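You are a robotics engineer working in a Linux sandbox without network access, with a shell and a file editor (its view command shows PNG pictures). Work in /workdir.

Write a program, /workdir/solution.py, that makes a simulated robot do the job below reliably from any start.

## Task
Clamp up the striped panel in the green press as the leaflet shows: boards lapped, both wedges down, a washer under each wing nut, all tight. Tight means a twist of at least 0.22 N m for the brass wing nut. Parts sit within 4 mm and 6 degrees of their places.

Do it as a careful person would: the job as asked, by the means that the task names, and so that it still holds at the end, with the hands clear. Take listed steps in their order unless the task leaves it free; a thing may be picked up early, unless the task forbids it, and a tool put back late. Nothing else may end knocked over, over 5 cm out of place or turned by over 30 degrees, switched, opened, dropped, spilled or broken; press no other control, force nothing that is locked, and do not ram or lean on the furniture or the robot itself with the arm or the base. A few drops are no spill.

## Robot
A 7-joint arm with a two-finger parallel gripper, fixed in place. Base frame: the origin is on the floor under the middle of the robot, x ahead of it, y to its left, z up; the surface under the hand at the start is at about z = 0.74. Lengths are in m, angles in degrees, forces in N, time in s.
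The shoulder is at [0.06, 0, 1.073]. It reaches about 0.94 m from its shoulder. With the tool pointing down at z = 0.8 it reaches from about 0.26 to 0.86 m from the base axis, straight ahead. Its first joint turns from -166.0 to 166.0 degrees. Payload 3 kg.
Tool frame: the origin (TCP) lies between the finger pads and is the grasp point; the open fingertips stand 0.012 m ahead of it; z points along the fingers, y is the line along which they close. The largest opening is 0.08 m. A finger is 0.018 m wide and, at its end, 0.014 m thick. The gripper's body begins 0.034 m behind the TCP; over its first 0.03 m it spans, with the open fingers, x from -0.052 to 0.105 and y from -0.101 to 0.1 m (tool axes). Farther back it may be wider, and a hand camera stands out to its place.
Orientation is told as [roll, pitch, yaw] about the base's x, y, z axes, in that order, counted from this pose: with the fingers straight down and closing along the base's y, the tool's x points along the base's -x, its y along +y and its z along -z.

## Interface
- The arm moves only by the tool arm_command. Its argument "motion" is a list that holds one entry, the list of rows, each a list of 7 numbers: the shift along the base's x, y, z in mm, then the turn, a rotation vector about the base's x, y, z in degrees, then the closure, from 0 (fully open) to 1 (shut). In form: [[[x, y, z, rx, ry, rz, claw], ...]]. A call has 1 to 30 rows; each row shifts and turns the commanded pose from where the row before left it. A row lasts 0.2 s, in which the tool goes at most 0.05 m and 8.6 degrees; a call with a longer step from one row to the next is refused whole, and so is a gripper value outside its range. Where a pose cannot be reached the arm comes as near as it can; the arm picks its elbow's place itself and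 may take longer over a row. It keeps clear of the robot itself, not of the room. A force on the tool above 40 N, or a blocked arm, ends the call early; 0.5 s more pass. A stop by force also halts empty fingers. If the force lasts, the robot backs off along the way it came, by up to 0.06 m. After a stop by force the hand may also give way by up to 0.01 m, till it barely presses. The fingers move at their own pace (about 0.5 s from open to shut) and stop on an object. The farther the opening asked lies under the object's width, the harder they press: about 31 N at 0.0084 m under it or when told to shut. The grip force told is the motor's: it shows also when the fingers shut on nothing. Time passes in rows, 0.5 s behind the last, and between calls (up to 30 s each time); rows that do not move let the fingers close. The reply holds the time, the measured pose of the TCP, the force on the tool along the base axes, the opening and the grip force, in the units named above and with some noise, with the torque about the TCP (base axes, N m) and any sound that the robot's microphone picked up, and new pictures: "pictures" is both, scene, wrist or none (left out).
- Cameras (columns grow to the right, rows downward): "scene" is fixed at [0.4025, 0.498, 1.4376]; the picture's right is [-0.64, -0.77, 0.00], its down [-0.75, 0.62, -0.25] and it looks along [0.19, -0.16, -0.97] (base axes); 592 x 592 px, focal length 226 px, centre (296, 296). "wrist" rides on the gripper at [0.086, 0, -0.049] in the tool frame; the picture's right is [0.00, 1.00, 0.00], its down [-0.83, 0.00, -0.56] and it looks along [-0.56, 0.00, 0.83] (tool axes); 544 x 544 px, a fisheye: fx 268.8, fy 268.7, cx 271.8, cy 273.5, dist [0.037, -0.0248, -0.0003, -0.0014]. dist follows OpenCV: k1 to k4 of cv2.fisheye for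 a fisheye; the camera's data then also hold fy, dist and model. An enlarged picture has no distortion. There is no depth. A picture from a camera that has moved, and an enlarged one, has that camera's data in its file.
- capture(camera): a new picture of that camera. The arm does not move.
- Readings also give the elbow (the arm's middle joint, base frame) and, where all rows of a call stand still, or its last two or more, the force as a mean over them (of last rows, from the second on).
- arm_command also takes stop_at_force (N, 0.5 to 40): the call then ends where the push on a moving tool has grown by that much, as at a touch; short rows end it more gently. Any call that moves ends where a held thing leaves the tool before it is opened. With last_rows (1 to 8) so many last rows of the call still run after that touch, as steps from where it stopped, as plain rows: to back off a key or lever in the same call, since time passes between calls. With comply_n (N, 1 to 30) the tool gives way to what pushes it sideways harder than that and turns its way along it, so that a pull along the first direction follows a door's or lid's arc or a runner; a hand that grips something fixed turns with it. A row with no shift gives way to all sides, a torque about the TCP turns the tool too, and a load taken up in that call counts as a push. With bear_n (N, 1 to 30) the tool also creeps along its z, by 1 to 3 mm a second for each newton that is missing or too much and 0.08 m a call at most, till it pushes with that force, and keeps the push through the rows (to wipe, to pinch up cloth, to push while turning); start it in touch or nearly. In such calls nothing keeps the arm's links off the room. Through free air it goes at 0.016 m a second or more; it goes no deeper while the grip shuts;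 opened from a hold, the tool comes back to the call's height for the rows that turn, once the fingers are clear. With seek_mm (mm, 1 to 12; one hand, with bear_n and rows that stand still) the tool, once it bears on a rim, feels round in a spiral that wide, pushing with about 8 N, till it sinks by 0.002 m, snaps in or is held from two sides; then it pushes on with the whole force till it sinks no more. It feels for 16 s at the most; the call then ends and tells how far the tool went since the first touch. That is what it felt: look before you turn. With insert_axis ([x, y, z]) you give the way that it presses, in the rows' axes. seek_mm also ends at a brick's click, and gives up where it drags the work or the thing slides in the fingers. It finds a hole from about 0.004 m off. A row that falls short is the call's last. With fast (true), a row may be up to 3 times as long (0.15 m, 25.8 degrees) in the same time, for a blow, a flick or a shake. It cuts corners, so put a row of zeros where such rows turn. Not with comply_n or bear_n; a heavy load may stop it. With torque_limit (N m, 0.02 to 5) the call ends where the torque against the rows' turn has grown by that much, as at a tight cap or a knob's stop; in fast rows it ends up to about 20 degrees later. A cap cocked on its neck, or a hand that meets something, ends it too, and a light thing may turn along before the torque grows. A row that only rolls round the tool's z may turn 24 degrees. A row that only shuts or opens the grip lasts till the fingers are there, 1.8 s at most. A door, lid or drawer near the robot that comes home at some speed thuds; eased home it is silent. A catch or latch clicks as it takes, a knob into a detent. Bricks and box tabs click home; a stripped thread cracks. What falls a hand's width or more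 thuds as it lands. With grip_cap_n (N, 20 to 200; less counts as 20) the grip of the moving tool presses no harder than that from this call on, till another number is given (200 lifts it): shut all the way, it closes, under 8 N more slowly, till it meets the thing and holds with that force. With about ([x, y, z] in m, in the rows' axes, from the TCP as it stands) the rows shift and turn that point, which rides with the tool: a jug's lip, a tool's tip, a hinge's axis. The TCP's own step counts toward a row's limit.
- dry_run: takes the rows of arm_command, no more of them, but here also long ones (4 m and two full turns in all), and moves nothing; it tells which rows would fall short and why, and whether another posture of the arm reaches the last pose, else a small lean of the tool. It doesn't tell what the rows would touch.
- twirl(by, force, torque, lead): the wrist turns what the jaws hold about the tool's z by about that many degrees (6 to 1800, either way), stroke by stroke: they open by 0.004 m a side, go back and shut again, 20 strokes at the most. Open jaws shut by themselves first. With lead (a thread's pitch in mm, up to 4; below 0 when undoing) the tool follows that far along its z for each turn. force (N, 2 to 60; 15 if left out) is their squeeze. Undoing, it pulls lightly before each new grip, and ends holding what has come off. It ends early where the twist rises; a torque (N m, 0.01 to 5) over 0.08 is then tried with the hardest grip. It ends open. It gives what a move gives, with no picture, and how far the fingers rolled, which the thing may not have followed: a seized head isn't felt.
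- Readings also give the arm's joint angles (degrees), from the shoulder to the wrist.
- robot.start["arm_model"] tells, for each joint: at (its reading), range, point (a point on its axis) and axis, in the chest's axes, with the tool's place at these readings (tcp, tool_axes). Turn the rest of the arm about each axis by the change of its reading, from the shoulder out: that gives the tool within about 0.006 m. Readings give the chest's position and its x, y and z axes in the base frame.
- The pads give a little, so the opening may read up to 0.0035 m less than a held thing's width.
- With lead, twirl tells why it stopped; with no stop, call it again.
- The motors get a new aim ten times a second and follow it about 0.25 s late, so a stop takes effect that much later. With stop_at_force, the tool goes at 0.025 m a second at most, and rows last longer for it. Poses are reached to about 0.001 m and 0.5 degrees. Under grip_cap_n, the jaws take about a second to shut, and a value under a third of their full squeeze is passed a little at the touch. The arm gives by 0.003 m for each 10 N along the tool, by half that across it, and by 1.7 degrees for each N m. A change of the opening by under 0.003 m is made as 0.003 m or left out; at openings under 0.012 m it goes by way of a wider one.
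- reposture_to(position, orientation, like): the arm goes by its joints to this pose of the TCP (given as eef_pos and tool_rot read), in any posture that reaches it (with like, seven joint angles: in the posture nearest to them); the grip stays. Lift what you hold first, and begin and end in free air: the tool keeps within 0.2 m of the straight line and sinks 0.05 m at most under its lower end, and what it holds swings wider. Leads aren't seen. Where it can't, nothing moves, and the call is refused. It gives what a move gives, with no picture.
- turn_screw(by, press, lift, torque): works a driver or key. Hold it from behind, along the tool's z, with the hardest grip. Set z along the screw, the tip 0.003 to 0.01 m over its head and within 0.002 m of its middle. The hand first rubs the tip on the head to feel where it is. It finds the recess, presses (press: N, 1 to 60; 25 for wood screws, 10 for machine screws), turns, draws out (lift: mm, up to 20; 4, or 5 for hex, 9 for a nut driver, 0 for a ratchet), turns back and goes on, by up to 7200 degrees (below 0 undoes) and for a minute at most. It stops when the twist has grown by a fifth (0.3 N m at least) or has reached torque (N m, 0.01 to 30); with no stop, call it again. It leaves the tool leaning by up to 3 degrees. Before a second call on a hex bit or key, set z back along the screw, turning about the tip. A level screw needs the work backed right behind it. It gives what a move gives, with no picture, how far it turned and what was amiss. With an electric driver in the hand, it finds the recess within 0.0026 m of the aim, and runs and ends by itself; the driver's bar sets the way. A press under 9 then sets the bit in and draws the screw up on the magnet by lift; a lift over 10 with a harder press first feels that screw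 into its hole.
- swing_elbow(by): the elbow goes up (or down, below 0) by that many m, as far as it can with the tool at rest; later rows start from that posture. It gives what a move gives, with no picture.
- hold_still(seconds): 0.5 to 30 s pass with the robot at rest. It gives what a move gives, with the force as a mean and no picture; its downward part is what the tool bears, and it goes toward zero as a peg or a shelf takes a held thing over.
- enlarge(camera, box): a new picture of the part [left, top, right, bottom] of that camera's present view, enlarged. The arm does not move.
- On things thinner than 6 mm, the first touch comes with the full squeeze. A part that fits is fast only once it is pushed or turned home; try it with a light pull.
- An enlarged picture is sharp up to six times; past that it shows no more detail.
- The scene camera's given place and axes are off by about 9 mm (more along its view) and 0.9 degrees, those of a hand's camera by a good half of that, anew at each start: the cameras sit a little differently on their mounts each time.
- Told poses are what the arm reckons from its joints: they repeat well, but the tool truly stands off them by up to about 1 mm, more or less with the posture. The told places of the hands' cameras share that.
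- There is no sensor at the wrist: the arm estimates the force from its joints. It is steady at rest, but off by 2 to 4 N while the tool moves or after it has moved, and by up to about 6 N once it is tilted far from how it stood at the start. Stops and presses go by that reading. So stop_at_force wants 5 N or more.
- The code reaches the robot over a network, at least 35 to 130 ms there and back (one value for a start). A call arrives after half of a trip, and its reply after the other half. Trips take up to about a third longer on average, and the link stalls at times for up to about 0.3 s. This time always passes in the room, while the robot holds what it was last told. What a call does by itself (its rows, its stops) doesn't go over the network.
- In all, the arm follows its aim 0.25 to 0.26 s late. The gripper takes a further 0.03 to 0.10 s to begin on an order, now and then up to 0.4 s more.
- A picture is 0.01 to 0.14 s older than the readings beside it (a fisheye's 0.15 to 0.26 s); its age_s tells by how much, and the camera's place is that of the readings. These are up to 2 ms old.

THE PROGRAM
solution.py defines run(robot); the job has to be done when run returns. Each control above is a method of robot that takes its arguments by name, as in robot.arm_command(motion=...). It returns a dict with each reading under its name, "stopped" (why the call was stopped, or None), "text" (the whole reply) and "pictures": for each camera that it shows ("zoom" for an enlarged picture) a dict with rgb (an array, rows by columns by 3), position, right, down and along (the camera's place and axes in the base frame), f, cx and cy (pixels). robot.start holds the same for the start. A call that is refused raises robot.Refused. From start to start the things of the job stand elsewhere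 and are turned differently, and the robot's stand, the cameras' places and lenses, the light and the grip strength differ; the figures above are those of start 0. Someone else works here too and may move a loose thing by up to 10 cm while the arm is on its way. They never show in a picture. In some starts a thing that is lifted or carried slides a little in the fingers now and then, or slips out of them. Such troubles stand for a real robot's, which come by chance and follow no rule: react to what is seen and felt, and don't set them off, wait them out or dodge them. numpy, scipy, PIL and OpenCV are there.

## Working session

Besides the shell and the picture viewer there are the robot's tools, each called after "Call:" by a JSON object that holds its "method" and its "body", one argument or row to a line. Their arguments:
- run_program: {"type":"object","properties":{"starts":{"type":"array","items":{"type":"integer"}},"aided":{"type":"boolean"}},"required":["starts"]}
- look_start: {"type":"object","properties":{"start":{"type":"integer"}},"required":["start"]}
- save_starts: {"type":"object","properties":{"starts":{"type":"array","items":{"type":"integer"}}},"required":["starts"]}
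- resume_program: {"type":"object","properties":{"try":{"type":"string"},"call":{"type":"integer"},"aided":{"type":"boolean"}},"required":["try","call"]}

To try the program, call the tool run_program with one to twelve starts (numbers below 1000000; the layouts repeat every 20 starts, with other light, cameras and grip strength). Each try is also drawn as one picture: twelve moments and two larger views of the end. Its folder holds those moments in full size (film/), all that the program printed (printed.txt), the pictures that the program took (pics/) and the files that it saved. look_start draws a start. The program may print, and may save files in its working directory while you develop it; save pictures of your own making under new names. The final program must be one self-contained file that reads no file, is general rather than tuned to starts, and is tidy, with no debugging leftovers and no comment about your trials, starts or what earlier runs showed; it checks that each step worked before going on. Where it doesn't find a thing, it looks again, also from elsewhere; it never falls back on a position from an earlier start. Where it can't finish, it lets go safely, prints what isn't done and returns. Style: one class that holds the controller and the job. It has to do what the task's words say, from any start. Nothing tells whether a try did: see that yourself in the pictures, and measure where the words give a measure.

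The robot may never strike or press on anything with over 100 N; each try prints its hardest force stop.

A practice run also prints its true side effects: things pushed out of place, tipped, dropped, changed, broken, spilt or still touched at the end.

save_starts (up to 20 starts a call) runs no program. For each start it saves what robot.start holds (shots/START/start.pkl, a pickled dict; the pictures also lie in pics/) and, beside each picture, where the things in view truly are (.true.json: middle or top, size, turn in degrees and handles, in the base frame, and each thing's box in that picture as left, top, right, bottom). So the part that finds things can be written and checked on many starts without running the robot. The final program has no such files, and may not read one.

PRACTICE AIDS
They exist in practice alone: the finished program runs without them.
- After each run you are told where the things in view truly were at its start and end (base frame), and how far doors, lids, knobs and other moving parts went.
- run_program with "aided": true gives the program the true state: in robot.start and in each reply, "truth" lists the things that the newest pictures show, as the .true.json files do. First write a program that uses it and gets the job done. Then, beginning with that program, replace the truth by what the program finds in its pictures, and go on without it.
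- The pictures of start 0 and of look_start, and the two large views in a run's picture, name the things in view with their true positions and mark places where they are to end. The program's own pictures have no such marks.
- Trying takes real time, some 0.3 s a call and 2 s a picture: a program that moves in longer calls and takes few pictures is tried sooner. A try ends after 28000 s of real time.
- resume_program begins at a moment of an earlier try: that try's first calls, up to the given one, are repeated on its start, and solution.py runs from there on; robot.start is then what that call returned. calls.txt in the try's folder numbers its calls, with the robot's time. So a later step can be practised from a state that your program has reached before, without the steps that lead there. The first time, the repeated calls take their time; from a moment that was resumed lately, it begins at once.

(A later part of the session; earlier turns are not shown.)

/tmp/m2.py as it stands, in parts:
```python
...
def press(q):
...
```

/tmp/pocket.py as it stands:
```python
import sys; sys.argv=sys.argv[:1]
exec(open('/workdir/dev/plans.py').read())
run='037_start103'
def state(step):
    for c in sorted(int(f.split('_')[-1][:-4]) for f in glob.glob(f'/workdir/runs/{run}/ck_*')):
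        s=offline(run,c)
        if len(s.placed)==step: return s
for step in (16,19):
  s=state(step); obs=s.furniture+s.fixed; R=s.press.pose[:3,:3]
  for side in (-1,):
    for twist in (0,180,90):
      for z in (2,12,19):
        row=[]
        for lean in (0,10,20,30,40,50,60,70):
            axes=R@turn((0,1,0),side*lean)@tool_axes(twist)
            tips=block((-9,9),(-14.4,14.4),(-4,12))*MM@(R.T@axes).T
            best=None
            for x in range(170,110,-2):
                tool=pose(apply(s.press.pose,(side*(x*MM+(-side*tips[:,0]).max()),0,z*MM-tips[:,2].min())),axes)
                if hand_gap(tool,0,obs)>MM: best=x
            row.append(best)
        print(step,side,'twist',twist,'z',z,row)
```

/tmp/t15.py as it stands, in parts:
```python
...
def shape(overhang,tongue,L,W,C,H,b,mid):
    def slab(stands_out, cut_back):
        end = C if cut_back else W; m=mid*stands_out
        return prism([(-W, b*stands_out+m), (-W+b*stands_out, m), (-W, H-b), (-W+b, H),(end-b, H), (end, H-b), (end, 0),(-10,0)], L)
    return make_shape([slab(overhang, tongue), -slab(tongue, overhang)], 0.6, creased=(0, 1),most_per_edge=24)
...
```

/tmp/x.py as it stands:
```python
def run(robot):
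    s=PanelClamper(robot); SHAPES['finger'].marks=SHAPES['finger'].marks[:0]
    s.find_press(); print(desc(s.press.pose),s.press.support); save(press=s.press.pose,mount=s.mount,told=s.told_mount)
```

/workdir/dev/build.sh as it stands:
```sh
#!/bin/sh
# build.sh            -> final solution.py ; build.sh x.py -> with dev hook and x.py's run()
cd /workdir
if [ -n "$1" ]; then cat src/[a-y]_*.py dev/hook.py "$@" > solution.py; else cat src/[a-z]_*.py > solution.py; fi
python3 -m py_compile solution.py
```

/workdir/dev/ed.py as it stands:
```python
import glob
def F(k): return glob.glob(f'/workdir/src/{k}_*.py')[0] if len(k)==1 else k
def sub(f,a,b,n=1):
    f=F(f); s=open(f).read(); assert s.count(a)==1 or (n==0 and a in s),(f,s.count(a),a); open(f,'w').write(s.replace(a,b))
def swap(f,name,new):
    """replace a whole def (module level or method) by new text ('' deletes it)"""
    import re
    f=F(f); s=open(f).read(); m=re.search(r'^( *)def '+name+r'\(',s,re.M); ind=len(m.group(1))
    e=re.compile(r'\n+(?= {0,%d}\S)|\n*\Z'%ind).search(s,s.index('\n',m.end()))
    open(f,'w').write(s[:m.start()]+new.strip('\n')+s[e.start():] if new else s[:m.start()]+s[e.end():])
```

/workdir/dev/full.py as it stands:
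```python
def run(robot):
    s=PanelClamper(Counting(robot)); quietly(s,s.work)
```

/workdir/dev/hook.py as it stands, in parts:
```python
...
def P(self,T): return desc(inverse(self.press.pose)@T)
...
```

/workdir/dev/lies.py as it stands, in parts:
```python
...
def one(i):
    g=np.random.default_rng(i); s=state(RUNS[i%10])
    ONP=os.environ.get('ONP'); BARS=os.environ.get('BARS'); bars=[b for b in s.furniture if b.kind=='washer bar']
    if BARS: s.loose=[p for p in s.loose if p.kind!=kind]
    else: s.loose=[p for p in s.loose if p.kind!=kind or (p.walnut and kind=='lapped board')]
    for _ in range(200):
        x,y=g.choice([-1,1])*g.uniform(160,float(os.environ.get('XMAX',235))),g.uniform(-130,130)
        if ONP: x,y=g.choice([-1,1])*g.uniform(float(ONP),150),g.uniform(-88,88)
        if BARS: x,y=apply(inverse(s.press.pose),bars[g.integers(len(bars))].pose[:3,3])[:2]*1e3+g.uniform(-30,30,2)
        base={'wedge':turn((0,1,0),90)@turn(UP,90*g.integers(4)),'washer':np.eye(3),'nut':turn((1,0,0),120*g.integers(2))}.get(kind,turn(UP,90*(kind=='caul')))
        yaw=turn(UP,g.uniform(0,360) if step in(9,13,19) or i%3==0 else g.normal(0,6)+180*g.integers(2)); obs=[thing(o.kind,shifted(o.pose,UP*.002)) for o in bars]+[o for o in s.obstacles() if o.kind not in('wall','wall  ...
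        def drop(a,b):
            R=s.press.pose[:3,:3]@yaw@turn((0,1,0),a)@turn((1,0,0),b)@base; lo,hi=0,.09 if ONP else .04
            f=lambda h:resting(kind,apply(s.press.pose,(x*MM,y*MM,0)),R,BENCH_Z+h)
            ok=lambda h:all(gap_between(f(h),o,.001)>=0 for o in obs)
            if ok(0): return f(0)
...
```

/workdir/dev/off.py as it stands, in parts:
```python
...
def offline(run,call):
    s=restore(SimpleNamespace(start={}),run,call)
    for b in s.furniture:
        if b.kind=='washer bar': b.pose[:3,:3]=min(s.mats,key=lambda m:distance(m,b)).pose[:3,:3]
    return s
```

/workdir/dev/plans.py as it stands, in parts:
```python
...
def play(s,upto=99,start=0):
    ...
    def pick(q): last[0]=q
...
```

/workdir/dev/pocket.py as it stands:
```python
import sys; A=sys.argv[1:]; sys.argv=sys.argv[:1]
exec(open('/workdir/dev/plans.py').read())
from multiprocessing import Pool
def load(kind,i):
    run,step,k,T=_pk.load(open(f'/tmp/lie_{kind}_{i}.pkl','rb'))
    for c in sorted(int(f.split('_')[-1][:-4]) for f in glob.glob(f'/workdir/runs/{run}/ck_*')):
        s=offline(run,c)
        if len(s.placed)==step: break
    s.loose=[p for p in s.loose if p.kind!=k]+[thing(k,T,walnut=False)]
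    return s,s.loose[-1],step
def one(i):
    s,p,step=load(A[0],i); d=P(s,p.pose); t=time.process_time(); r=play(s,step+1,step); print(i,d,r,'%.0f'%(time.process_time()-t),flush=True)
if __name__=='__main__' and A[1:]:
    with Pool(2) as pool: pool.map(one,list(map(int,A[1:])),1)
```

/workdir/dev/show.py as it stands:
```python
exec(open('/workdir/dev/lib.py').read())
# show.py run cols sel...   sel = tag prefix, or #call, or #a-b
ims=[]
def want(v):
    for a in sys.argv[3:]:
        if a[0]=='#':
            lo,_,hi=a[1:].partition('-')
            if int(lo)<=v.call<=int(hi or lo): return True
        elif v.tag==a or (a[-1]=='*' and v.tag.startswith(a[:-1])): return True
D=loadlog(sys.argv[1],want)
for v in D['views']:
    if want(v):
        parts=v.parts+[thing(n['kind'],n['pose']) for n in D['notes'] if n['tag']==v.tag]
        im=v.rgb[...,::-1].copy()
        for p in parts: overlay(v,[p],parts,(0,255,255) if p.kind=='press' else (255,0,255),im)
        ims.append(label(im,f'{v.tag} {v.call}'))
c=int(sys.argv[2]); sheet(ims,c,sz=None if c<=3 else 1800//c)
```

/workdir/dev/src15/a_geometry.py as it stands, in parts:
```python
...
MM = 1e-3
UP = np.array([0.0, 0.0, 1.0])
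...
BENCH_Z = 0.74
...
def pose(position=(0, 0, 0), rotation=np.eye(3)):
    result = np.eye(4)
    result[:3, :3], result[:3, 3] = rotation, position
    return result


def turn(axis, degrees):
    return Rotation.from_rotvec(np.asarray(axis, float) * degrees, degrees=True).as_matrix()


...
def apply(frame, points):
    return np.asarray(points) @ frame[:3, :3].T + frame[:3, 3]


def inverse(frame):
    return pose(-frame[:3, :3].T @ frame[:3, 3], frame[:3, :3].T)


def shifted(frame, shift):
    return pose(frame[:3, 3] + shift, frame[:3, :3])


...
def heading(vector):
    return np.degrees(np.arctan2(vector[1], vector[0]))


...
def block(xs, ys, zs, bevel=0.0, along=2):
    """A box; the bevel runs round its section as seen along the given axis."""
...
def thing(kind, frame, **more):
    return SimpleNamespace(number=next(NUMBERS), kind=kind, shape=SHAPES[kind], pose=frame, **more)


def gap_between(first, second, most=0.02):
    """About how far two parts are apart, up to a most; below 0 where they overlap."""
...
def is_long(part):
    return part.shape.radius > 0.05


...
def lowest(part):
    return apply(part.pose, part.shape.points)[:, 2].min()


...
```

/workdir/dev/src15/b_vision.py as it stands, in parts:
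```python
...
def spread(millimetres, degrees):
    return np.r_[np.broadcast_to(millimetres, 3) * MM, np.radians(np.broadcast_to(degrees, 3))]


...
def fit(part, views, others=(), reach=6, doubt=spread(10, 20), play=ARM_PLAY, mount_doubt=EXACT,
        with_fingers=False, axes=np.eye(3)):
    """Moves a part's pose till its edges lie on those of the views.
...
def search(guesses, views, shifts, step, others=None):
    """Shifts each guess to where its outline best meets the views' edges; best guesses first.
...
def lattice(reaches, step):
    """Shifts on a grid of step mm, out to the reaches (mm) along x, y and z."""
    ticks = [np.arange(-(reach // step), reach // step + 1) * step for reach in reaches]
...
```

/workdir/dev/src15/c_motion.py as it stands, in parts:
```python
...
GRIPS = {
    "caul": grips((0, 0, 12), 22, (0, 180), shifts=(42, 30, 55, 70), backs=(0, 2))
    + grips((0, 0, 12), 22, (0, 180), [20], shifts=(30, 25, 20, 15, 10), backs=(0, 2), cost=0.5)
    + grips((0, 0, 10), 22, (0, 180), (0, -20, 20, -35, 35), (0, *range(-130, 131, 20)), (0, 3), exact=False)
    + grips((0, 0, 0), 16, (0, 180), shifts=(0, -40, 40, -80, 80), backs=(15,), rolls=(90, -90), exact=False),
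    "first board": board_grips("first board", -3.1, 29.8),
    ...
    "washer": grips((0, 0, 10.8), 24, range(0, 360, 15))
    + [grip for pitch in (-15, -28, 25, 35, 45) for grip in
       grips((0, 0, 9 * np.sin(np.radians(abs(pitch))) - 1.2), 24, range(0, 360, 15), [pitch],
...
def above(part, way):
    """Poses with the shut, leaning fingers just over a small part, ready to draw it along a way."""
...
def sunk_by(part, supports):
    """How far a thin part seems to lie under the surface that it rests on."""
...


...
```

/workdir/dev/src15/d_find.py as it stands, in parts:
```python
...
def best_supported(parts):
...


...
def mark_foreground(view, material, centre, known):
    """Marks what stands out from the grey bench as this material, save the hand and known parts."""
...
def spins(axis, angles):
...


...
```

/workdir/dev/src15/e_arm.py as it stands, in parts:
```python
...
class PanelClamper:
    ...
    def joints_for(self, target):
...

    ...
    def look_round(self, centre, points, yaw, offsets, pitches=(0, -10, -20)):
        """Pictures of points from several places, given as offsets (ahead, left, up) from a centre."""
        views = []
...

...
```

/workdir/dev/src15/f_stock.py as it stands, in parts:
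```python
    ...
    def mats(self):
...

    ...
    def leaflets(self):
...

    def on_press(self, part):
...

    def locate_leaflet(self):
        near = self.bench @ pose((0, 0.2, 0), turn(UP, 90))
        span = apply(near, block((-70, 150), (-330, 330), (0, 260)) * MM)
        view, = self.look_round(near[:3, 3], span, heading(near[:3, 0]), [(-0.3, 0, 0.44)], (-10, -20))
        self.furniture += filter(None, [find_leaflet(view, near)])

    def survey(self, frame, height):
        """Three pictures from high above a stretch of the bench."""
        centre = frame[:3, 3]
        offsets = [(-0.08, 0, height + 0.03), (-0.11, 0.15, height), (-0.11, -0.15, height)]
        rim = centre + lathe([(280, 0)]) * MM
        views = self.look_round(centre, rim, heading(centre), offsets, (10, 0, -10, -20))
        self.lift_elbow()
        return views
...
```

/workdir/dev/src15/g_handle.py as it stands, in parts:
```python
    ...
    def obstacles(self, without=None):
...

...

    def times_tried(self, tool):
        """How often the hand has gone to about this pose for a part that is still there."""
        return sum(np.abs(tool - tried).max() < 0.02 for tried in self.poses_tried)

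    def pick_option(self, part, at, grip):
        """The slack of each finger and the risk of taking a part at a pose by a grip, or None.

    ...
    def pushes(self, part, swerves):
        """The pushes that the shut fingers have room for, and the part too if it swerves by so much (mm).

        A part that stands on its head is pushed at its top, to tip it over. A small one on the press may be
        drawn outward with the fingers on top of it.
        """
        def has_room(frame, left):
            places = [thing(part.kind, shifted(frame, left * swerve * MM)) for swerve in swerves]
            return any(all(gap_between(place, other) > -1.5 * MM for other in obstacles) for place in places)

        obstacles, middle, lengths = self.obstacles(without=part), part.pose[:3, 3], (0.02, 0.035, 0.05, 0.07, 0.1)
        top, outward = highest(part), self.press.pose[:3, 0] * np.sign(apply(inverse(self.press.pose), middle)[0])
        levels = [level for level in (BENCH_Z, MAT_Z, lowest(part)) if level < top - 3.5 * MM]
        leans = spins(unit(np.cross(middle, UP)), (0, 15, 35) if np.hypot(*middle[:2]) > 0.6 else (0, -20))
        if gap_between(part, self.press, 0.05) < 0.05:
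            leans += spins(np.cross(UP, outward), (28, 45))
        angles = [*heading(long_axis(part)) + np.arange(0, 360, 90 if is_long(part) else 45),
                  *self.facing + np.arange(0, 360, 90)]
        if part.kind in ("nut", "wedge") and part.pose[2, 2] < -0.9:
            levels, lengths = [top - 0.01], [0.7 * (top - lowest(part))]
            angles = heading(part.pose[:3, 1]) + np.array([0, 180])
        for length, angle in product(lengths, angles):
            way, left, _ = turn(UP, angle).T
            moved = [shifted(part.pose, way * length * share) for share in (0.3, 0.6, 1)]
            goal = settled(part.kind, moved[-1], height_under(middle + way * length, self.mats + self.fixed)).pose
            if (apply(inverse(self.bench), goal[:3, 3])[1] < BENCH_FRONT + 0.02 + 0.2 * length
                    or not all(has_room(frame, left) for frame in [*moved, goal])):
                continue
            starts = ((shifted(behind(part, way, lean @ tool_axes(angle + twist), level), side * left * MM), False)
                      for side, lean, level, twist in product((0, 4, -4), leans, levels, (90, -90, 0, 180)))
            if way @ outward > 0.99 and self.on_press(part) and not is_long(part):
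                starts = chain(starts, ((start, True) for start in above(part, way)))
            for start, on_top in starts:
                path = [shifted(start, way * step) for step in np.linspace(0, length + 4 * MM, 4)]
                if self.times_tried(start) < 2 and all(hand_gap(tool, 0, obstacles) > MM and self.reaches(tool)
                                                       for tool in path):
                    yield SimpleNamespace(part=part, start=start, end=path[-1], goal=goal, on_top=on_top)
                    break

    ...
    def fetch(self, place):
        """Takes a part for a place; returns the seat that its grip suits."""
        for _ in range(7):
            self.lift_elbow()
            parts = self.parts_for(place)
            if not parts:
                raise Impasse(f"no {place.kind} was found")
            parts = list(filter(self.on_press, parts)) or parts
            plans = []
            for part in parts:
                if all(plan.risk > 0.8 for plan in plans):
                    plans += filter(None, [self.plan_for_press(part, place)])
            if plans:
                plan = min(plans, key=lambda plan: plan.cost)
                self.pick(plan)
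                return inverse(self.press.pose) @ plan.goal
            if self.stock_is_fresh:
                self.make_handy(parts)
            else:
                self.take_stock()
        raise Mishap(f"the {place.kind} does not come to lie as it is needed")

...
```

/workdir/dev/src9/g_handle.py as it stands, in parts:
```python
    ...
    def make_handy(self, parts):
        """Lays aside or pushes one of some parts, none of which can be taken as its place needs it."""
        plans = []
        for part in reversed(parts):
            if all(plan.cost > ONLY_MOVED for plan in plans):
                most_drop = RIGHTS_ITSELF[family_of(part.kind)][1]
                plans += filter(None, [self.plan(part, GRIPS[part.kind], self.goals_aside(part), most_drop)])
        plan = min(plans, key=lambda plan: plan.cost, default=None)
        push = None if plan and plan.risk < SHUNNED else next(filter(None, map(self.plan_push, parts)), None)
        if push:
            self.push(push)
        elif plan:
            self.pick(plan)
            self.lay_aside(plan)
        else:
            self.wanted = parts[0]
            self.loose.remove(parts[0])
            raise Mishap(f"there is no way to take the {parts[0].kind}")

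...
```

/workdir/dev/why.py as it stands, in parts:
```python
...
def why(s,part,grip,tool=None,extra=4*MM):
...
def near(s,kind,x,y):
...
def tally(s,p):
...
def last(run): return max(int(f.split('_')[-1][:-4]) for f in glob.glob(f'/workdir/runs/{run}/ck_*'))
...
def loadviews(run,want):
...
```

View /tmp/a.png

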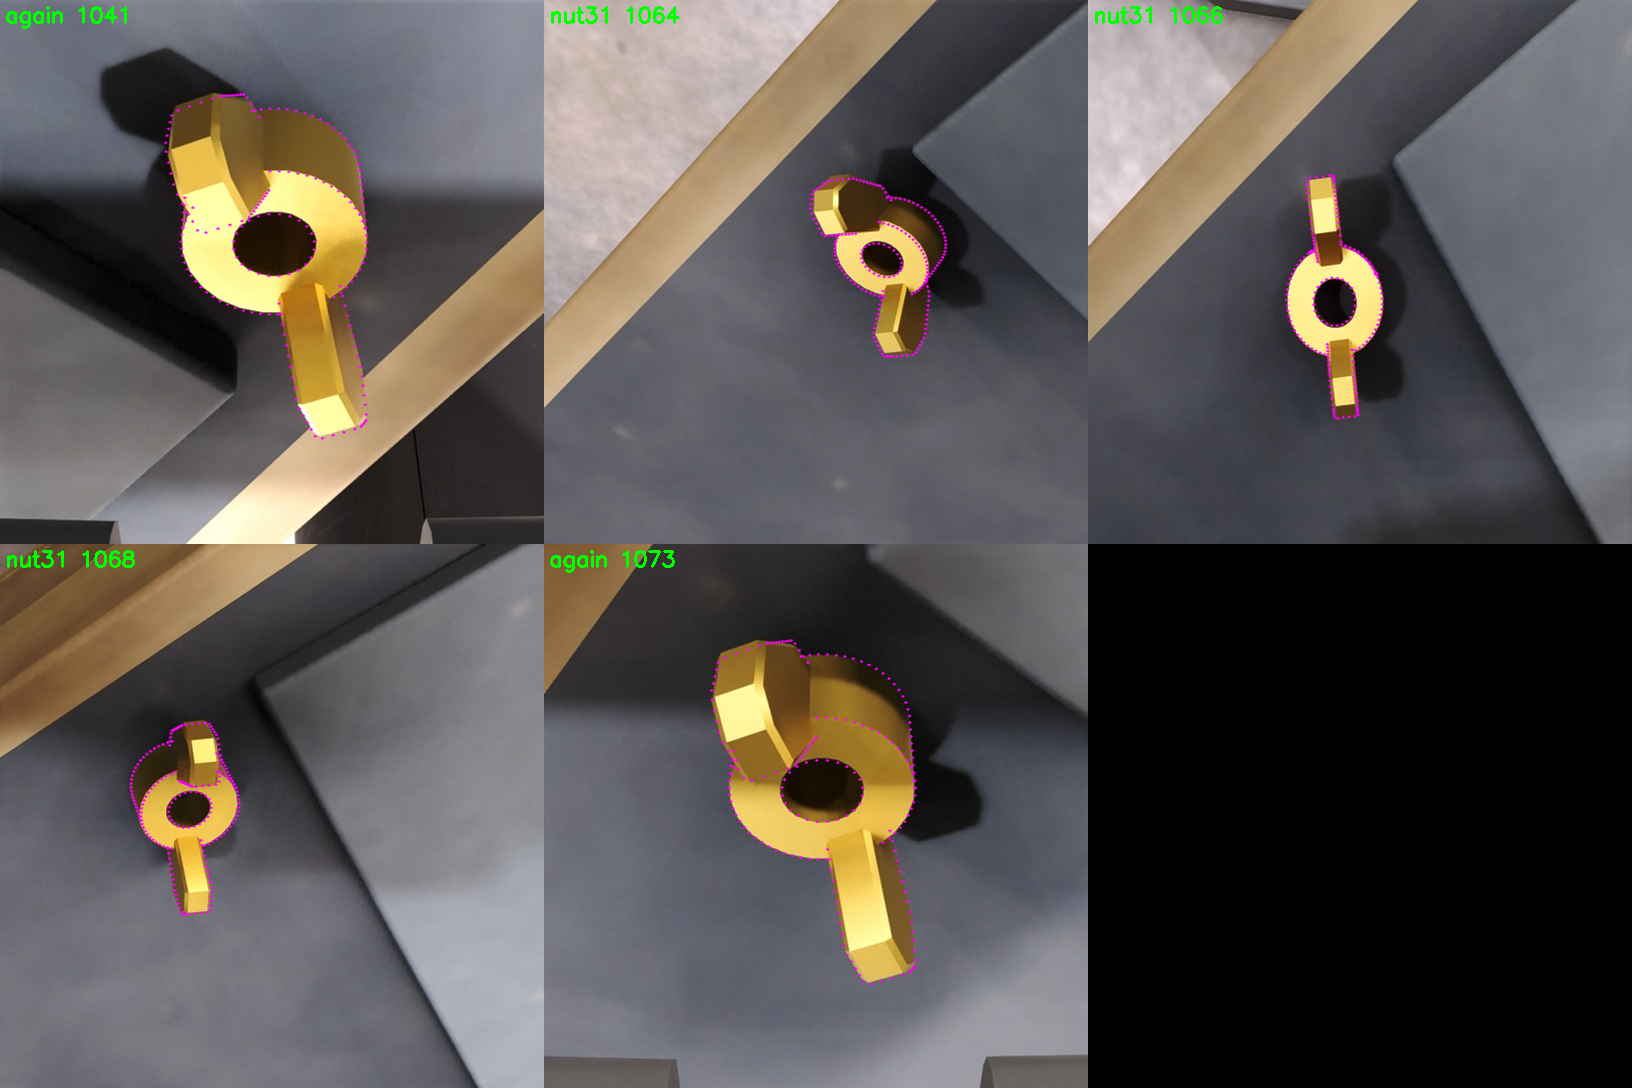

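View /workdir/runs/055_start182/film.png

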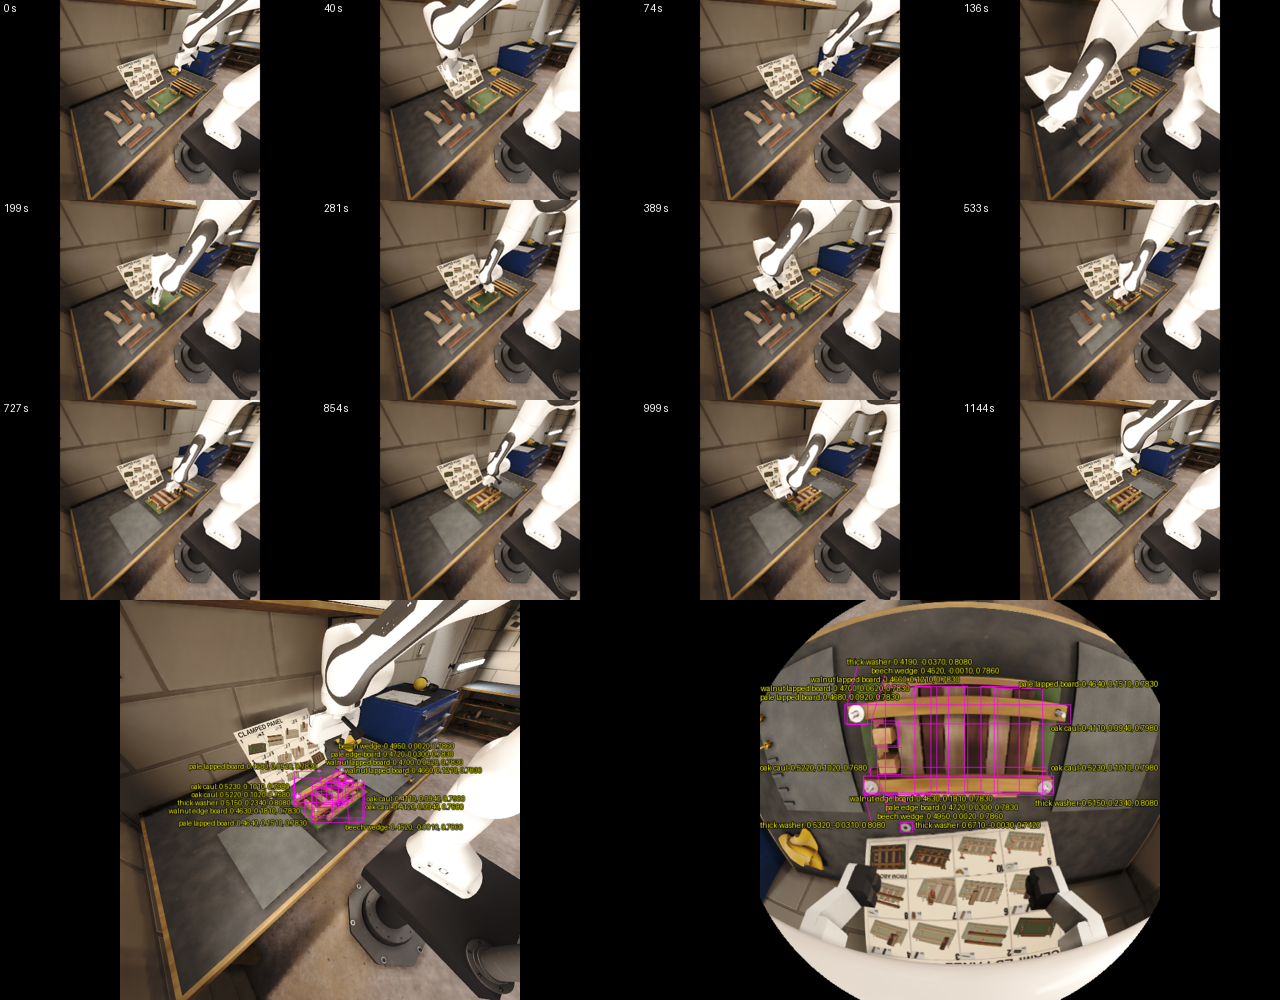

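```bash
cd /workdir && cat > /tmp/t.py <<'EOF'
import sys; sys.argv=sys.argv[:1]
exec(open('/workdir/dev/plans.py').read())
s=offline('055_start182',694); p=near(s,'washer',113,197); tally(s,p)
print('sunk',sunk_by(p,s.obstacles(without=p)),(lowest(p)-BENCH_Z)*1e3)
q=thing('washer',shifted(p.pose,UP*sunk_by(p,s.obstacles(without=p)))); s.loose=[x for x in s.loose if x is not p]+[q]; tally(s,q)
for g in GRIPS['washer']:
    w=why(s,q,g); t=q.pose@g.pose
    if 'leaflet' not in w: print(P(s,t),w,None if s.joints_for(t) is None else s.joints_for(t).round(),s.pick_option(q,q.pose,g))
s=offline('055_start191',1037); p=near(s,'nut',453,-180); tally(s,p); print([P(s,m.pose) for m in s.mats])
V=loadviews('055_start191',lambda v:1063<=v.call<=1068)
m=thing('mat',s.mats[0].pose); fit(m,V,[p],reach=6); print(P(s,m.pose),m.support)
c=lambda T:apply(inverse(s.press.pose)@T,m.shape.points)*1e3
i=np.linalg.norm(c(m.pose)[:,:2]-(453,-180),axis=1).argsort()[:2]; print(c(m.pose)[i],c(s.mats[0].pose)[i])
EOF
python3 /tmp/t.py 2>&1 | cut -c1-220 | head -50; grep -n "def find_mat" -A32 src/d_find.py
```

```text
washer [113.73 196.83 -18.05] [  0.   -0.1 147.9] r 0.611
  exact {'finger/leaflet': 16, 'body/leaflet': 8}
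  other {'finger/leaflet': 91, 'body/leaflet': 16, 'body/press': 9, 'reach2': 2, 'reach': 2}
sunk 0.00024557954503323653 -0.24557954503323653
washer [113.73 196.83 -17.81] [  0.   -0.1 147.9] r 0.611
  exact {'finger/leaflet': 16, 'body/leaflet': 8}
  other {'finger/leaflet': 91, 'body/leaflet': 16, 'body/press': 9, 'reach2': 2, 'reach': 2}
[113.86 199.71  -5.08] [179.9  15.1 -92.1] body/press [ -0.  40.   0. 120.   3.   5.  -4.] None
[113.1  199.64  -5.08] [179.9  15.1 -77.1] body/press [ -0.  40.   2. 119.  22.   7. -37.] None
[113.76 197.18  -4.18] [179.9  28.1 -92.2] body/press [ -3.  42.   2. 126.   1. -15.  -4.] None
[113.67 197.17  -4.18] [179.9  28.1 -77.2] body/press [ -10.   43.   18.  110.   94.   -5. -111.] None
[113.58 197.14  -4.18] [179.9  28.1 -62.1] body/press [  -2.   40.    6.  114.   83.   10. -110.] None
[113.54 197.72  -4.33] [-179.9  -25.1  102.8] reach2 [ -17.   42.   16.  124.    3.   -8. -207.] None
[113.72 195.93  -4.01] [-179.9  -35.1   87.8] reach2 [  -3.   44.    3.  127.   -0.  -26. -183.] None
[113.95 195.95  -4.01] [-179.9  -35.1  102.8] reach None None
[114.16 196.03  -4.02] [-179.9  -35.1  117.8] reach None None
[113.02 194.44  -4.16] [-179.8  -45.    72.8] body/press None None
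[113.66 194.33  -4.16] [-179.8  -45.1   87.8] body/press None None
[114.31 194.39  -4.16] [-179.9  -45.1  102.8] body/press None None
[114.91 194.62  -4.16] [-179.9  -45.1  117.8] body/press None None
nut [ 452.68 -180.84  -13.31] [   0.3   -0.1 -122.2] r 0.325
  exact {'ok': 4, 'finger/mat': 8}
  other {'finger/bench': 92, 'finger/mat': 82, 'lean': 1566, 'body/bench': 210, 'body/mat': 42, 'reach': 117, 'ok': 464, 'reach2': 212, 'body/wall': 9}
['[313.63 -20.38 -11.66] [-0.  -0.1 -3.8]', '[-356.12  -20.37  -12.24] [-0.  -0.1 -6. ]']
[315.55 -19.56 -12.3 ] [-0.3  0.2 -3.7] 0.5670249279015864
[[ 429.66 -192.27  -11.85]
 [ 429.64 -192.31  -19.85]] [[ 427.49 -193.25  -11.47]
 [ 427.49 -193.26  -19.47]]
142:def find_mat(views, near):
143-    """The mat near a pose: it is a little lighter than the bench. Wood must be marked in the views."""
144-    step, best, mat = 2 * MM, 0.0, None
145-    flat = ground_grid((0, 0), 0.26, step, 0)
146-    size = np.ptp(SHAPES["mat"].points, axis=0)
147-    bare = [np.where(cv2.erode(view.clear * (view.foreground < 0.2), np.ones((5, 5))), view.light, np.nan)
148-            for view in views]
149-    for angle in np.arange(-30, 30.1, 0.75):
150-        frame = near @ pose(rotation=turn(UP, angle))
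151-        lights = np.array([sample(light, project(view, apply(frame, flat)), np.nan)
152-                           for view, light in zip(views, bare)])
153-        score, shift = 0.0, np.zeros(3)
154-        for axis, rows in enumerate((lights, lights.transpose(0, 2, 1))):
155-            slopes = np.ma.masked_invalid(rows[:, 70:-70:2, 2:] - rows[:, 70:-70:2, :-2])
156-            rises = np.ma.median(slopes, axis=(0, 1)).filled(0) * np.minimum(slopes.count((0, 1)) / 40, 1)
157-            rises += 5 * np.clip(slopes.filled(0), -0.15, 0.15).mean((0, 1))
158-            span = round(size[axis] / step)
159-            pairs = rises[:-span] - rises[span:]
160-            score, shift[axis] = score + pairs.max(), flat[0, pairs.argmax() + 1, 0] + size[axis] / 2
161-        if score > best:
162-            best, mat = score, thing("mat", frame @ pose(shift), support=score)
163-    return mat
164-
165-
166-def find_leaflet(view, near):
167-    """The leaflet that stands about at a pose, leaning toward its x, or None."""
168-    mark_foreground(view, "wood", near[:3, 3], [])
169-    guesses = [thing("leaflet", near @ pose(rotation=turn(UP, angle))) for angle in range(-21, 22, 3)]
170-    leaflet = search(guesses, [view], lattice((150, 150, 0), 7.5), 7.5)[0]
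171-    fit(leaflet, [view], reach=12, doubt=spread((10, 10, 2), (1, 1, 3)))
172-    return leaflet if leaflet.support > 0.3 else None
173-
174-
```

```bash
cd /workdir && cat > /tmp/e.py <<'EOF'
exec(open('/workdir/dev/ed.py').read())
swap('g','times_tried','''
    def times_tried(self, tool):
        """How often the fingers have gone to about this pose, either way round, for a part that is still there."""
        return sum(np.abs(tool * (sign, sign, 1, 1) - tried).max() < 0.02
                   for tried, sign in product(self.poses_tried, (1, -1)))
''')
sub('g','''            if plans:
                plan = min(plans, key=lambda plan: plan.cost)
                self.pick(plan)
''','''            plan = min(plans, key=lambda plan: plan.cost, default=None)
            if plan and self.times_tried(plan.part.pose @ plan.grip.pose) < 2:
                self.pick(plan)
''')
sub('c',"for pitch in (-15, -28, 25, 35, 45)","for pitch in (-6, -11, -16, -28, 12, 25, 35, 45)")
f='/workdir/dev/lies.py'
sub(f,"        if ONP: x,y=","""        if os.environ.get('REAR'):
            x,y=apply(inverse(s.press.pose)@s.leaflets[0].pose,(-g.uniform(*{'washer':(13,45),'nut':(16,70),'wedge':(20,70)}[kind])*MM,g.uniform(-.2,.2),0))[:2]*1e3
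        if ONP: x,y=""")
EOF
python3 /tmp/e.py; REAR=1 timeout 500 python3 dev/lies.py washer 30 2>&1 | cut -c1-200;  grep -h "^leaflet" runs/05[05]*/out.txt | sed 's/np.float64//' | cut -c12-64 | sort | uniq | head -30 | paste - - -
```

```text
0 (0, 0) [-92.44 193.3  -17.87] [   0.     0.  -141.6] w[push [70. -8.]][c9 r3.0 l25 t0 d2]2r2.2 16.291344211000002
8 (0, 0) [-91.18 146.3  -17.88] [  0.    0.  157.6] w:THERE IS NO WA 29.204560564999998
10 (0, 0) [ 27.8  191.36 -17.78] [   0.     0.  -111.9] w:THERE IS NO WA 9.801131185000003
11 (0, 0) [130.14 217.95 -17.53] [ 0.   0.  25.4] w[push [50. -0.]][c8 r2.6 l11 t0 d2]2r2.2 11.164274741999996
12 (0, 0) [ 29.   177.65 -18.08] [   0.     0.  -118.6] w:THERE IS NO WA 10.240932534999999
18 (0, 0) [-131.34  168.51  -17.89] [   0.    0. -128.] w:THERE IS NO WA 7.538909402000002
19 (0, 0) [-20.79 178.93 -18.09] [  0.    0.  -78.9] w:THERE IS NO WA 8.454663889000003
22 (0, 0) [-15.77 165.74 -18.14] [  0.    0.  -53.4] w:THERE IS NO WA 21.333552677
27 (0, -25) [-247.26  134.31  -11.98] [-25.    0.    3.6] w:THERE IS NO WA 4.555864120999999
29 (0, 0) [ 50.6  164.57 -18.13] [  0.    0.  141.8] w:THERE IS NO WA 15.629819593000008
Counter({(1, 0, False): 15, (0, 0, True): 8, (0, 0, False): 5, (1, 1, False): 2}) 29.204560564999998
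[  1.62 207.71 -17.8 ] [ 0.   0.1 94.6]', (0.91))]	[ 11.84 205.07 -18.03] [ 0.2  0.3 98.5]', (0.94))]	[ 16.22 328.96 -20.53] [ 0.1  0.3 85.5]', (0.4))]
[ 21.6  193.65 -18.6 ] [ 0.2  0.4 87.6]', (0.94))]	[ 24.41 211.82 -18.87] [ 0.3  0.3 89.5]', (0.91))]	[ 31.45 194.93 -18.56] [ 0.3  0.4 94. ]', (0.95))]
[ 31.63 194.32 -18.28] [ 0.3  0.1 93.9]', (0.9))]	[ 33.51 209.58 -18.47] [ 0.2  0.4 91.1]', (0.94))]	[ 56.22 186.77 -18.55] [ 0.4  0.2 90.6]', (0.93))]
[ 67.02 194.23 -18.42] [ 0.3  0.3 85.3]', (0.94))]	[ 67.23 192.89 -18.76] [ 0.4  0.3 85.2]', (0.91))]	[ 79.07 205.52 -18.42] [ 0.4  0.2 92.3]', (0.95))]
[ 79.64 205.06 -18.48] [ 0.4  0.4 92.2]', (0.95))]	[-10.15 220.71 -18.12] [ 0.   0.3 94.9]', (0.93))]	[-28.78 200.15 -18.17] [-0.3  0.2 85.9]', (0.93))]
[-41.72 197.91 -18.63] [-0.4  0.2 87.7]', (0.94))]	[-43.09 196.81 -18.08] [-0.2  0.2 87.7]', (0.93))]	[-53.88 209.6  -17.95] [-0.3  0.2 85.8]', (0.92))]
[-62.97 220.84 -18.71] [-0.2  0.2 94.7]', (0.9))]	[-85.89 201.3  -18.76] [ -0.1   0.4 104.8]', (0.93))]	[102.85 210.83 -18.71] [ 0.4  0.1 92.5]', (0.96))]
[107.42 183.48 -18.24] [ 0.3  0.3 89.3]', (0.95))]	[117.08 185.64 -18.81] [ 0.3  0.2 90. ]', (0.96))]	[117.48 186.04 -18.44] [ 0.3  0.2 90. ]', (0.96))]
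```

```bash
cd /workdir && grep "^leaflet" runs/0[345]*/out.txt | sed 's/np.float64//' | awk -F'[()]' '$3<0.8' | cut -c1-120; cat > /tmp/pk4.py <<'EOF'
import sys; B=sys.argv[1:]; sys.argv=sys.argv[:1]+B[:1]
exec(open('/workdir/dev/pocket.py').read())
for i in B[1:]:
    s,p,_=load(B[0],int(i)); L=s.leaflets[0]; print(i,'to foot %.0f'%(apply(inverse(L.pose),p.pose[:3,3])[0]*1e3)); tally(s,p)
    g=SimpleNamespace(width=0)
    for a in (90,-90,180):
        way=turn(UP,heading(L.pose[:3,0])+a)[:,0]; R=list(above(p,way)); print('  drag',a,len(R),dict(collections.Counter(why(s,p,g,t,0) for t in R)))
EOF
python3 /tmp/pk4.py washer 8 10 18 22 29 2>&1 | cut -c1-200
```

```text
runs/032_start30/out.txt:leaflet [('[ 73.67 207.68 -23.7 ] [-0.2  0.3 84.5]', (0.62))]
runs/041_start2/out.txt:leaflet []
runs/050_start165/out.txt:leaflet [('[ 16.22 328.96 -20.53] [ 0.1  0.3 85.5]', (0.4))]
8 to foot -38
washer [-91.18 146.3  -17.88] [  0.    0.  157.6] r 0.614
  exact {'body/leaflet': 22, 'body/press': 2}
  other {'body/leaflet': 152, 'body/press': 31, 'finger/leaflet': 6, 'finger/press': 3}
  drag 90 200 {'body/leaflet': 148, 'body/bench': 46, 'finger/leaflet': 6}
  drag -90 200 {'body/leaflet': 148, 'body/bench': 44, 'finger/leaflet': 6, 'finger/press': 2}
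  drag 180 200 {'ok': 5, 'body/press': 114, 'body/bench': 41, 'body/leaflet': 20, 'body/first board': 11, 'finger/press': 9}
10 to foot -18
washer [ 27.8  191.36 -17.78] [   0.     0.  -111.9] r 0.621
  exact {'finger/leaflet': 20, 'body/leaflet': 4}
  other {'body/leaflet': 21, 'finger/leaflet': 165, 'body/press': 4, 'reach2': 2}
  drag 90 200 {'body/leaflet': 78, 'finger/leaflet': 104, 'body/bench': 18}
  drag -90 200 {'body/leaflet': 80, 'finger/leaflet': 102, 'body/bench': 18}
  drag 180 200 {'finger/leaflet': 35, 'reach2': 26, 'body/press': 58, 'body/bench': 50, 'ok': 6, 'body/leaflet': 25}
18 to foot -16
washer [-131.34  168.51  -17.89] [   0.    0. -128.] r 0.653
  exact {'finger/leaflet': 20, 'body/leaflet': 4}
  other {'finger/leaflet': 170, 'body/leaflet': 20, 'body/press': 2}
  drag 90 200 {'body/leaflet': 60, 'finger/leaflet': 110, 'body/bench': 20, 'body/press': 9, 'body/caul': 1}
  drag -90 200 {'body/leaflet': 68, 'finger/leaflet': 114, 'body/bench': 18}
  drag 180 200 {'finger/leaflet': 55, 'body/press': 80, 'body/bench': 50, 'body/leaflet': 15}
22 to foot -34
washer [-15.77 165.74 -18.14] [  0.    0.  -53.4] r 0.632
  exact {'body/leaflet': 23, 'body/caul': 1}
  other {'body/leaflet': 150, 'body/caul': 3, 'body/first board': 1, 'body/lapped board': 1, 'body/press': 21, 'finger/leaflet': 16}
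  drag 90 200 {'body/leaflet': 146, 'body/bench': 44, 'finger/leaflet': 10}
  drag -90 200 {'body/leaflet': 146, 'body/bench': 44, 'finger/leaflet': 10}
  drag 180 200 {'ok': 20, 'body/press': 100, 'body/bench': 50, 'body/leaflet': 30}
29 to foot -22
washer [ 50.6  164.57 -18.13] [  0.    0.  141.8] r 0.561
  exact {'finger/leaflet': 16, 'body/leaflet': 8}
  other {'finger/leaflet': 143, 'body/leaflet': 37, 'body/lapped board': 1, 'body/press': 10, 'body/caul': 1}
  drag 90 200 {'body/leaflet': 88, 'body/bench': 28, 'finger/leaflet': 84}
  drag -90 200 {'body/leaflet': 88, 'body/bench': 28, 'finger/leaflet': 84}
  drag 180 200 {'body/leaflet': 30, 'body/press': 100, 'body/bench': 50, 'finger/leaflet': 20}
```

```bash
cd /workdir && cat > /tmp/e.py <<'EOF'
exec(open('/workdir/dev/ed.py').read())
sub('c',"(-6, -11, -16, -28, 12, 25, 35, 45)","(-28, -16, -11, -6, 12, *range(20, 46, 5))")
sub('g',"if way @ outward > 0.99 and self.on_press(part) and not is_long(part):","if way @ (outward if self.on_press(part) else -self.bench[:3, 1]) > 0.99 and not is_long(part):")
sub('g','''A small one on the press may be
        drawn outward with the fingers on top of it.''','''A small one may be drawn off
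        the press, or toward the robot, with the fingers on top of it.''')
EOF
python3 /tmp/e.py; timeout 300 python3 dev/pocket.py washer 8 10 12 18 19 22 27 29 | cut -c1-200; python3 dev/show.py 050_start165 1 leaflet; cp /tmp/a.png /tmp/b.png;  python3 dev/show.py 041_start2 1 leaflet; python3 -c "
import cv2,numpy as np
cv2.imwrite('/tmp/a.png',np.hstack([cv2.resize(cv2.imread(f),(544,544)) for f in('/tmp/b.png','/tmp/a.png')]))"; sed -n '/^def search/,/^def [a-z]*_/p' src/[bd]_*.py | head -50
```

```text
10 [ 27.8  191.36 -17.78] [   0.     0.  -111.9] w[c10 r3.2 l30 t0 d2]2r2.2 3
12 [ 29.   177.65 -18.08] [   0.     0.  -118.6] w[c10 r3.2 l30 t0 d2]2r2.2 3
18 [-131.34  168.51  -17.89] [   0.    0. -128.] w:THERE IS NO WA 10
19 [-20.79 178.93 -18.09] [  0.    0.  -78.9] w:THERE IS NO WA 10
8 [-91.18 146.3  -17.88] [  0.    0.  157.6] w:THERE IS NO WA 31
22 [-15.77 165.74 -18.14] [  0.    0.  -53.4] w[c9 r2.9 l20 t0 d2]2r2.2 5
27 [-247.26  134.31  -11.98] [-25.    0.    3.6] w:THERE IS NO WA 6
29 [ 50.6  164.57 -18.13] [  0.    0.  141.8] w:THERE IS NO WA 24
def search(guesses, views, shifts, step, others=None):
    """Shifts each guess to where its outline best meets the views' edges; best guesses first.

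    The shifts lie about step (mm) apart. What hides the edges is only heeded if others is given.
    """
    scales = [view.f / np.linalg.norm(view.camera[:3, 3] - guesses[0].pose[:3, 3]) for view in views]
    fields = [edge_field(view, max(1.0, 0.6 * step * MM * scale)) for view, scale in zip(views, scales)]
    for guess in guesses:
        scores = np.zeros(len(shifts))
        for view, field in zip(views, fields):
            edges = outline_edges(guess, view) if others is None else visible_edges(guess, view, others)
            thinning = 1 + len(edges) // 120
            edges = edges[::thinning]
            if len(edges) == 0:
                continue
            relative = inverse(view.camera) @ guess.pose
            local = apply(relative, edges[:, :3])
            along, outward = (pixels(view, apply(relative, edges[:, :3] + way * MM)) - pixels(view, local)
                              for way in (edges[:, 3:6], edges[:, 6:9] + edges[:, 9:12]))
            nx, ny = (unit(along)[:, ::-1] * (-1, 1)).T
            side = np.sign(nx * outward[:, 0] + ny * outward[:, 1]) * (edges[:, 12] == 0)
            wanted = np.c_[nx * nx - ny * ny, 2 * nx * ny, nx * side, ny * side]
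            wanted *= np.linalg.norm(along, axis=1, keepdims=True) * thinning
            where = pixels(view, (shifts @ view.camera[:3, :3])[:, None].astype(np.float32)
                           + local.astype(np.float32))
            scores += sample(field, where, 0).reshape(len(shifts), -1) @ wanted.ravel()
        guess.pose, guess.score = shifted(guess.pose, shifts[scores.argmax()]), scores.max()
    return sorted(guesses, key=lambda guess: -guess.score)


def lattice(reaches, step):
    """Shifts on a grid of step mm, out to the reaches (mm) along x, y and z."""
    ticks = [np.arange(-(reach // step), reach // step + 1) * step for reach in reaches]
    return np.stack(np.meshgrid(*ticks), -1).reshape(-1, 3) * MM


# ---------------------------------------------------------------- finding things

def ground_grid(centre, half, step, height):
```

View /tmp/a.png

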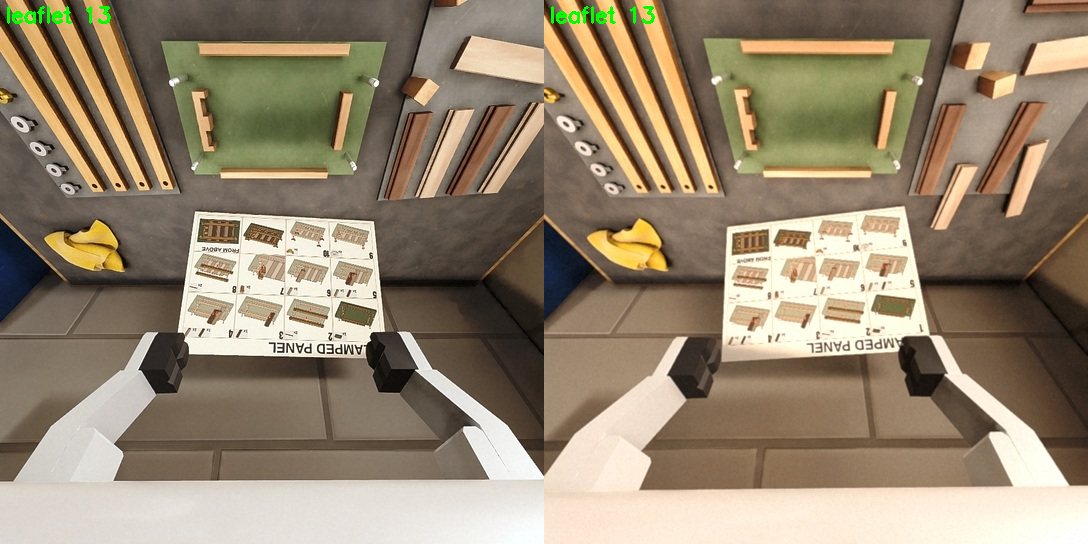

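```bash
cd /workdir && cat > /tmp/e.py <<'EOF'
exec(open('/workdir/dev/ed.py').read())
swap('d','find_leaflet','''
def find_leaflet(view, near):
    """The leaflet that stands about at a pose, leaning toward its x."""
    mark_foreground(view, "wood", near[:3, 3], [])
    guesses = [thing("leaflet", near @ pose((ahead, 0, 0), turn(UP, angle)))
               for ahead, angle in product((-0.06, 0, 0.06), range(-21, 22, 3))]
    guesses = search(guesses, [view], lattice((30, 160, 0), 5) @ near[:3, :3].T, 7.5)[:8]
    for leaflet in guesses:
        fit(leaflet, [view], reach=12, doubt=spread((10, 10, 2), (1, 1, 3)))
    return best_supported(guesses)
''')
swap('f','locate_leaflet','''
    def locate_leaflet(self):
        """Finds the leaflet behind the press, so that the arm can keep clear of it."""
        near, sightings = self.bench @ pose((0, 0.2, 0), turn(UP, 90)), []
        span = apply(near, block((-70, 150), (-330, 330), (0, 260)) * MM)
        for offset in ((-0.3, 0, 0.44), (-0.27, 0.1, 0.38), (-0.27, -0.1, 0.38)):
            if all(leaflet.support < 0.7 for leaflet in sightings):
                view, = self.look_round(near[:3, 3], span, heading(near[:3, 0]), [offset], (-10, -20))
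                sightings.append(find_leaflet(view, near))
        leaflet = best_supported(sightings)
        if leaflet.support > 0.3:
            self.furniture.append(leaflet)
''')
sub('g','''            leans += spins(np.cross(UP, outward), (28, 45))
''','''            leans += spins(np.cross(UP, outward), (28, 45))
        if any(gap_between(part, leaflet, 0.08) < 0.08 for leaflet in self.leaflets):
            leans += spins(self.bench[:3, 0], (8, 18, 24, 30, 36))
''')
EOF
python3 /tmp/e.py; grep -n "def best_supported" -A3 src/*.py; cat > /tmp/t.py <<'EOF'
import sys; sys.argv=sys.argv[:1]
exec(open('/workdir/dev/plans.py').read())
out=[]
for r in ['041_start2','032_start30']+[os.path.basename(x) for x in sorted(glob.glob('/workdir/runs/05[05]_*'))]:
    try:
        s=offline(r,last(r)); v,=loadviews(r,lambda v:v.tag=='leaflet'); t=time.time(); L=find_leaflet(v,s.bench@pose((0,.2,0),turn(UP,90)))
        out.append(r[-3:]+' %.0f %.2f %.1fs'%(apply(inverse(s.press.pose),L.pose[:3,3])[1]*1e3,L.support,time.time()-t))
    except Exception as e: out.append(r+repr(e)[:40])
print(' | '.join(out))
EOF
python3 /tmp/t.py; timeout 300 python3 dev/pocket.py washer 8 18 19 27 29 | cut -c1-200; python3 /tmp/pk4.py washer 27 19 | cut -c1-200
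```

```text
src/d_find.py:45:def best_supported(parts):
src/d_find.py-46-    return max(parts, key=lambda part: part.support)
src/d_find.py-47-
src/d_find.py-48-
rt2 206 0.94 0.3s | t30 193 0.94 0.2s | 160 195 0.95 0.2s | 165 202 0.94 0.2s | 166 206 0.95 0.2s | 167 200 0.93 0.2s | 170 195 0.92 0.2s | 171 186 0.96 0.2s | 173 186 0.95 0.2s | 174 212 0.96 0.2s | 175 203 0.93 0.2s | 176 187 0.93 0.2s | 178 208 0.91 0.2s | 179 195 0.94 0.3s | 180 194 0.90 0.3s | 181 211 0.92 0.3s | 182 205 0.94 0.2s | 183 211 0.93 0.2s | 184 221 0.93 0.2s | 185 200 0.93 0.3s | 186 205 0.95 0.2s | 187 199 0.94 0.2s | 188 213 0.91 0.2s | 189 221 0.90 0.2s | 190 196 0.94 0.2s | 191 186 0.96 0.2s
18 [-131.34  168.51  -17.89] [   0.    0. -128.] w[push [-20.   0.]][c10 r3.2 l30 t0 d2]1r2.2 10
19 [-20.79 178.93 -18.09] [  0.    0.  -78.9] w:THERE IS NO WA 21
27 [-247.26  134.31  -11.98] [-25.    0.    3.6] w:THERE IS NO WA 11
8 [-91.18 146.3  -17.88] [  0.    0.  157.6] w:THERE IS NO WA 59
29 [ 50.6  164.57 -18.13] [  0.    0.  141.8] w:THERE IS NO WA 50
27 to foot -23
washer [-247.26  134.31  -11.98] [-25.    0.    3.6] r 0.742
  exact {'finger/bench': 21, 'finger/mat': 3}
  other {'finger/bench': 180, 'finger/leaflet': 37, 'body/leaflet': 28, 'finger/mat': 5, 'lean': 14}
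  drag 90 200 {'body/leaflet': 140, 'body/mat': 11, 'finger/leaflet': 44, 'ok': 5}
  drag -90 200 {'body/leaflet': 156, 'finger/leaflet': 44}
  drag 180 200 {'body/leaflet': 45, 'ok': 57, 'body/press': 22, 'body/mat': 50, 'reach2': 16, 'body/caul': 10}
19 to foot -15
washer [-20.79 178.93 -18.09] [  0.    0.  -78.9] r 0.589
  exact {'finger/leaflet': 22, 'body/leaflet': 2}
  other {'finger/leaflet': 243, 'body/leaflet': 17, 'body/press': 4}
  drag 90 200 {'body/leaflet': 57, 'finger/leaflet': 129, 'body/bench': 14}
  drag -90 200 {'body/leaflet': 55, 'finger/leaflet': 133, 'body/bench': 12}
  drag 180 200 {'finger/leaflet': 70, 'body/press': 65, 'body/bench': 50, 'body/leaflet': 15}
```

```bash
cd /workdir && cat > /tmp/t.py <<'EOF'
import sys; sys.argv=sys.argv[:1]
exec(open('/workdir/dev/plans.py').read())
r='055_start191'; s=offline(r,1037); s.furniture=[f for f in s.furniture if f.kind!='leaflet']
s.look_round=lambda *a,**k:loadviews(r,lambda v:v.tag=='leaflet'); s.locate_leaflet()
e=offline(r,last(r)); s.poses_tried=e.poses_tried[:2]; print(len(e.poses_tried),play(s,20,19))
s=offline('055_start182',694); print(play(s,16,15))
EOF
python3 /tmp/t.py | cut -c1-200; timeout 200 python3 dev/plans.py 055_start18[25] ; cp -r src dev/src16; sh dev/build.sh; awk 'length>120' solution.py; sh dev/build.sh dev/full.py
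```

```text
hook locate_leaflet AttributeError("'types.SimpleNamespace' object has no attribute 'support'")
10 n[c3 r0.0 l0 t0 d0]
w[c8 r2.6 l11 t0 d2]2r2.2
82 c16 c16 f[c6 r0.8 l0 t0 d0]3 l7 l7 l7 l7 l7 w w c c w2 w2 w2 w2 n n n n[c4 r0.6 l19 t0 d0] 17s
85 c16 c16 f3 l7 l7 l[c7 r1.4 l1 t0 d0]7 l[c10 r1.5 l11 t0 d2]7 l7 w w c c w2 w2 w2 w2 n n n n 14s
```

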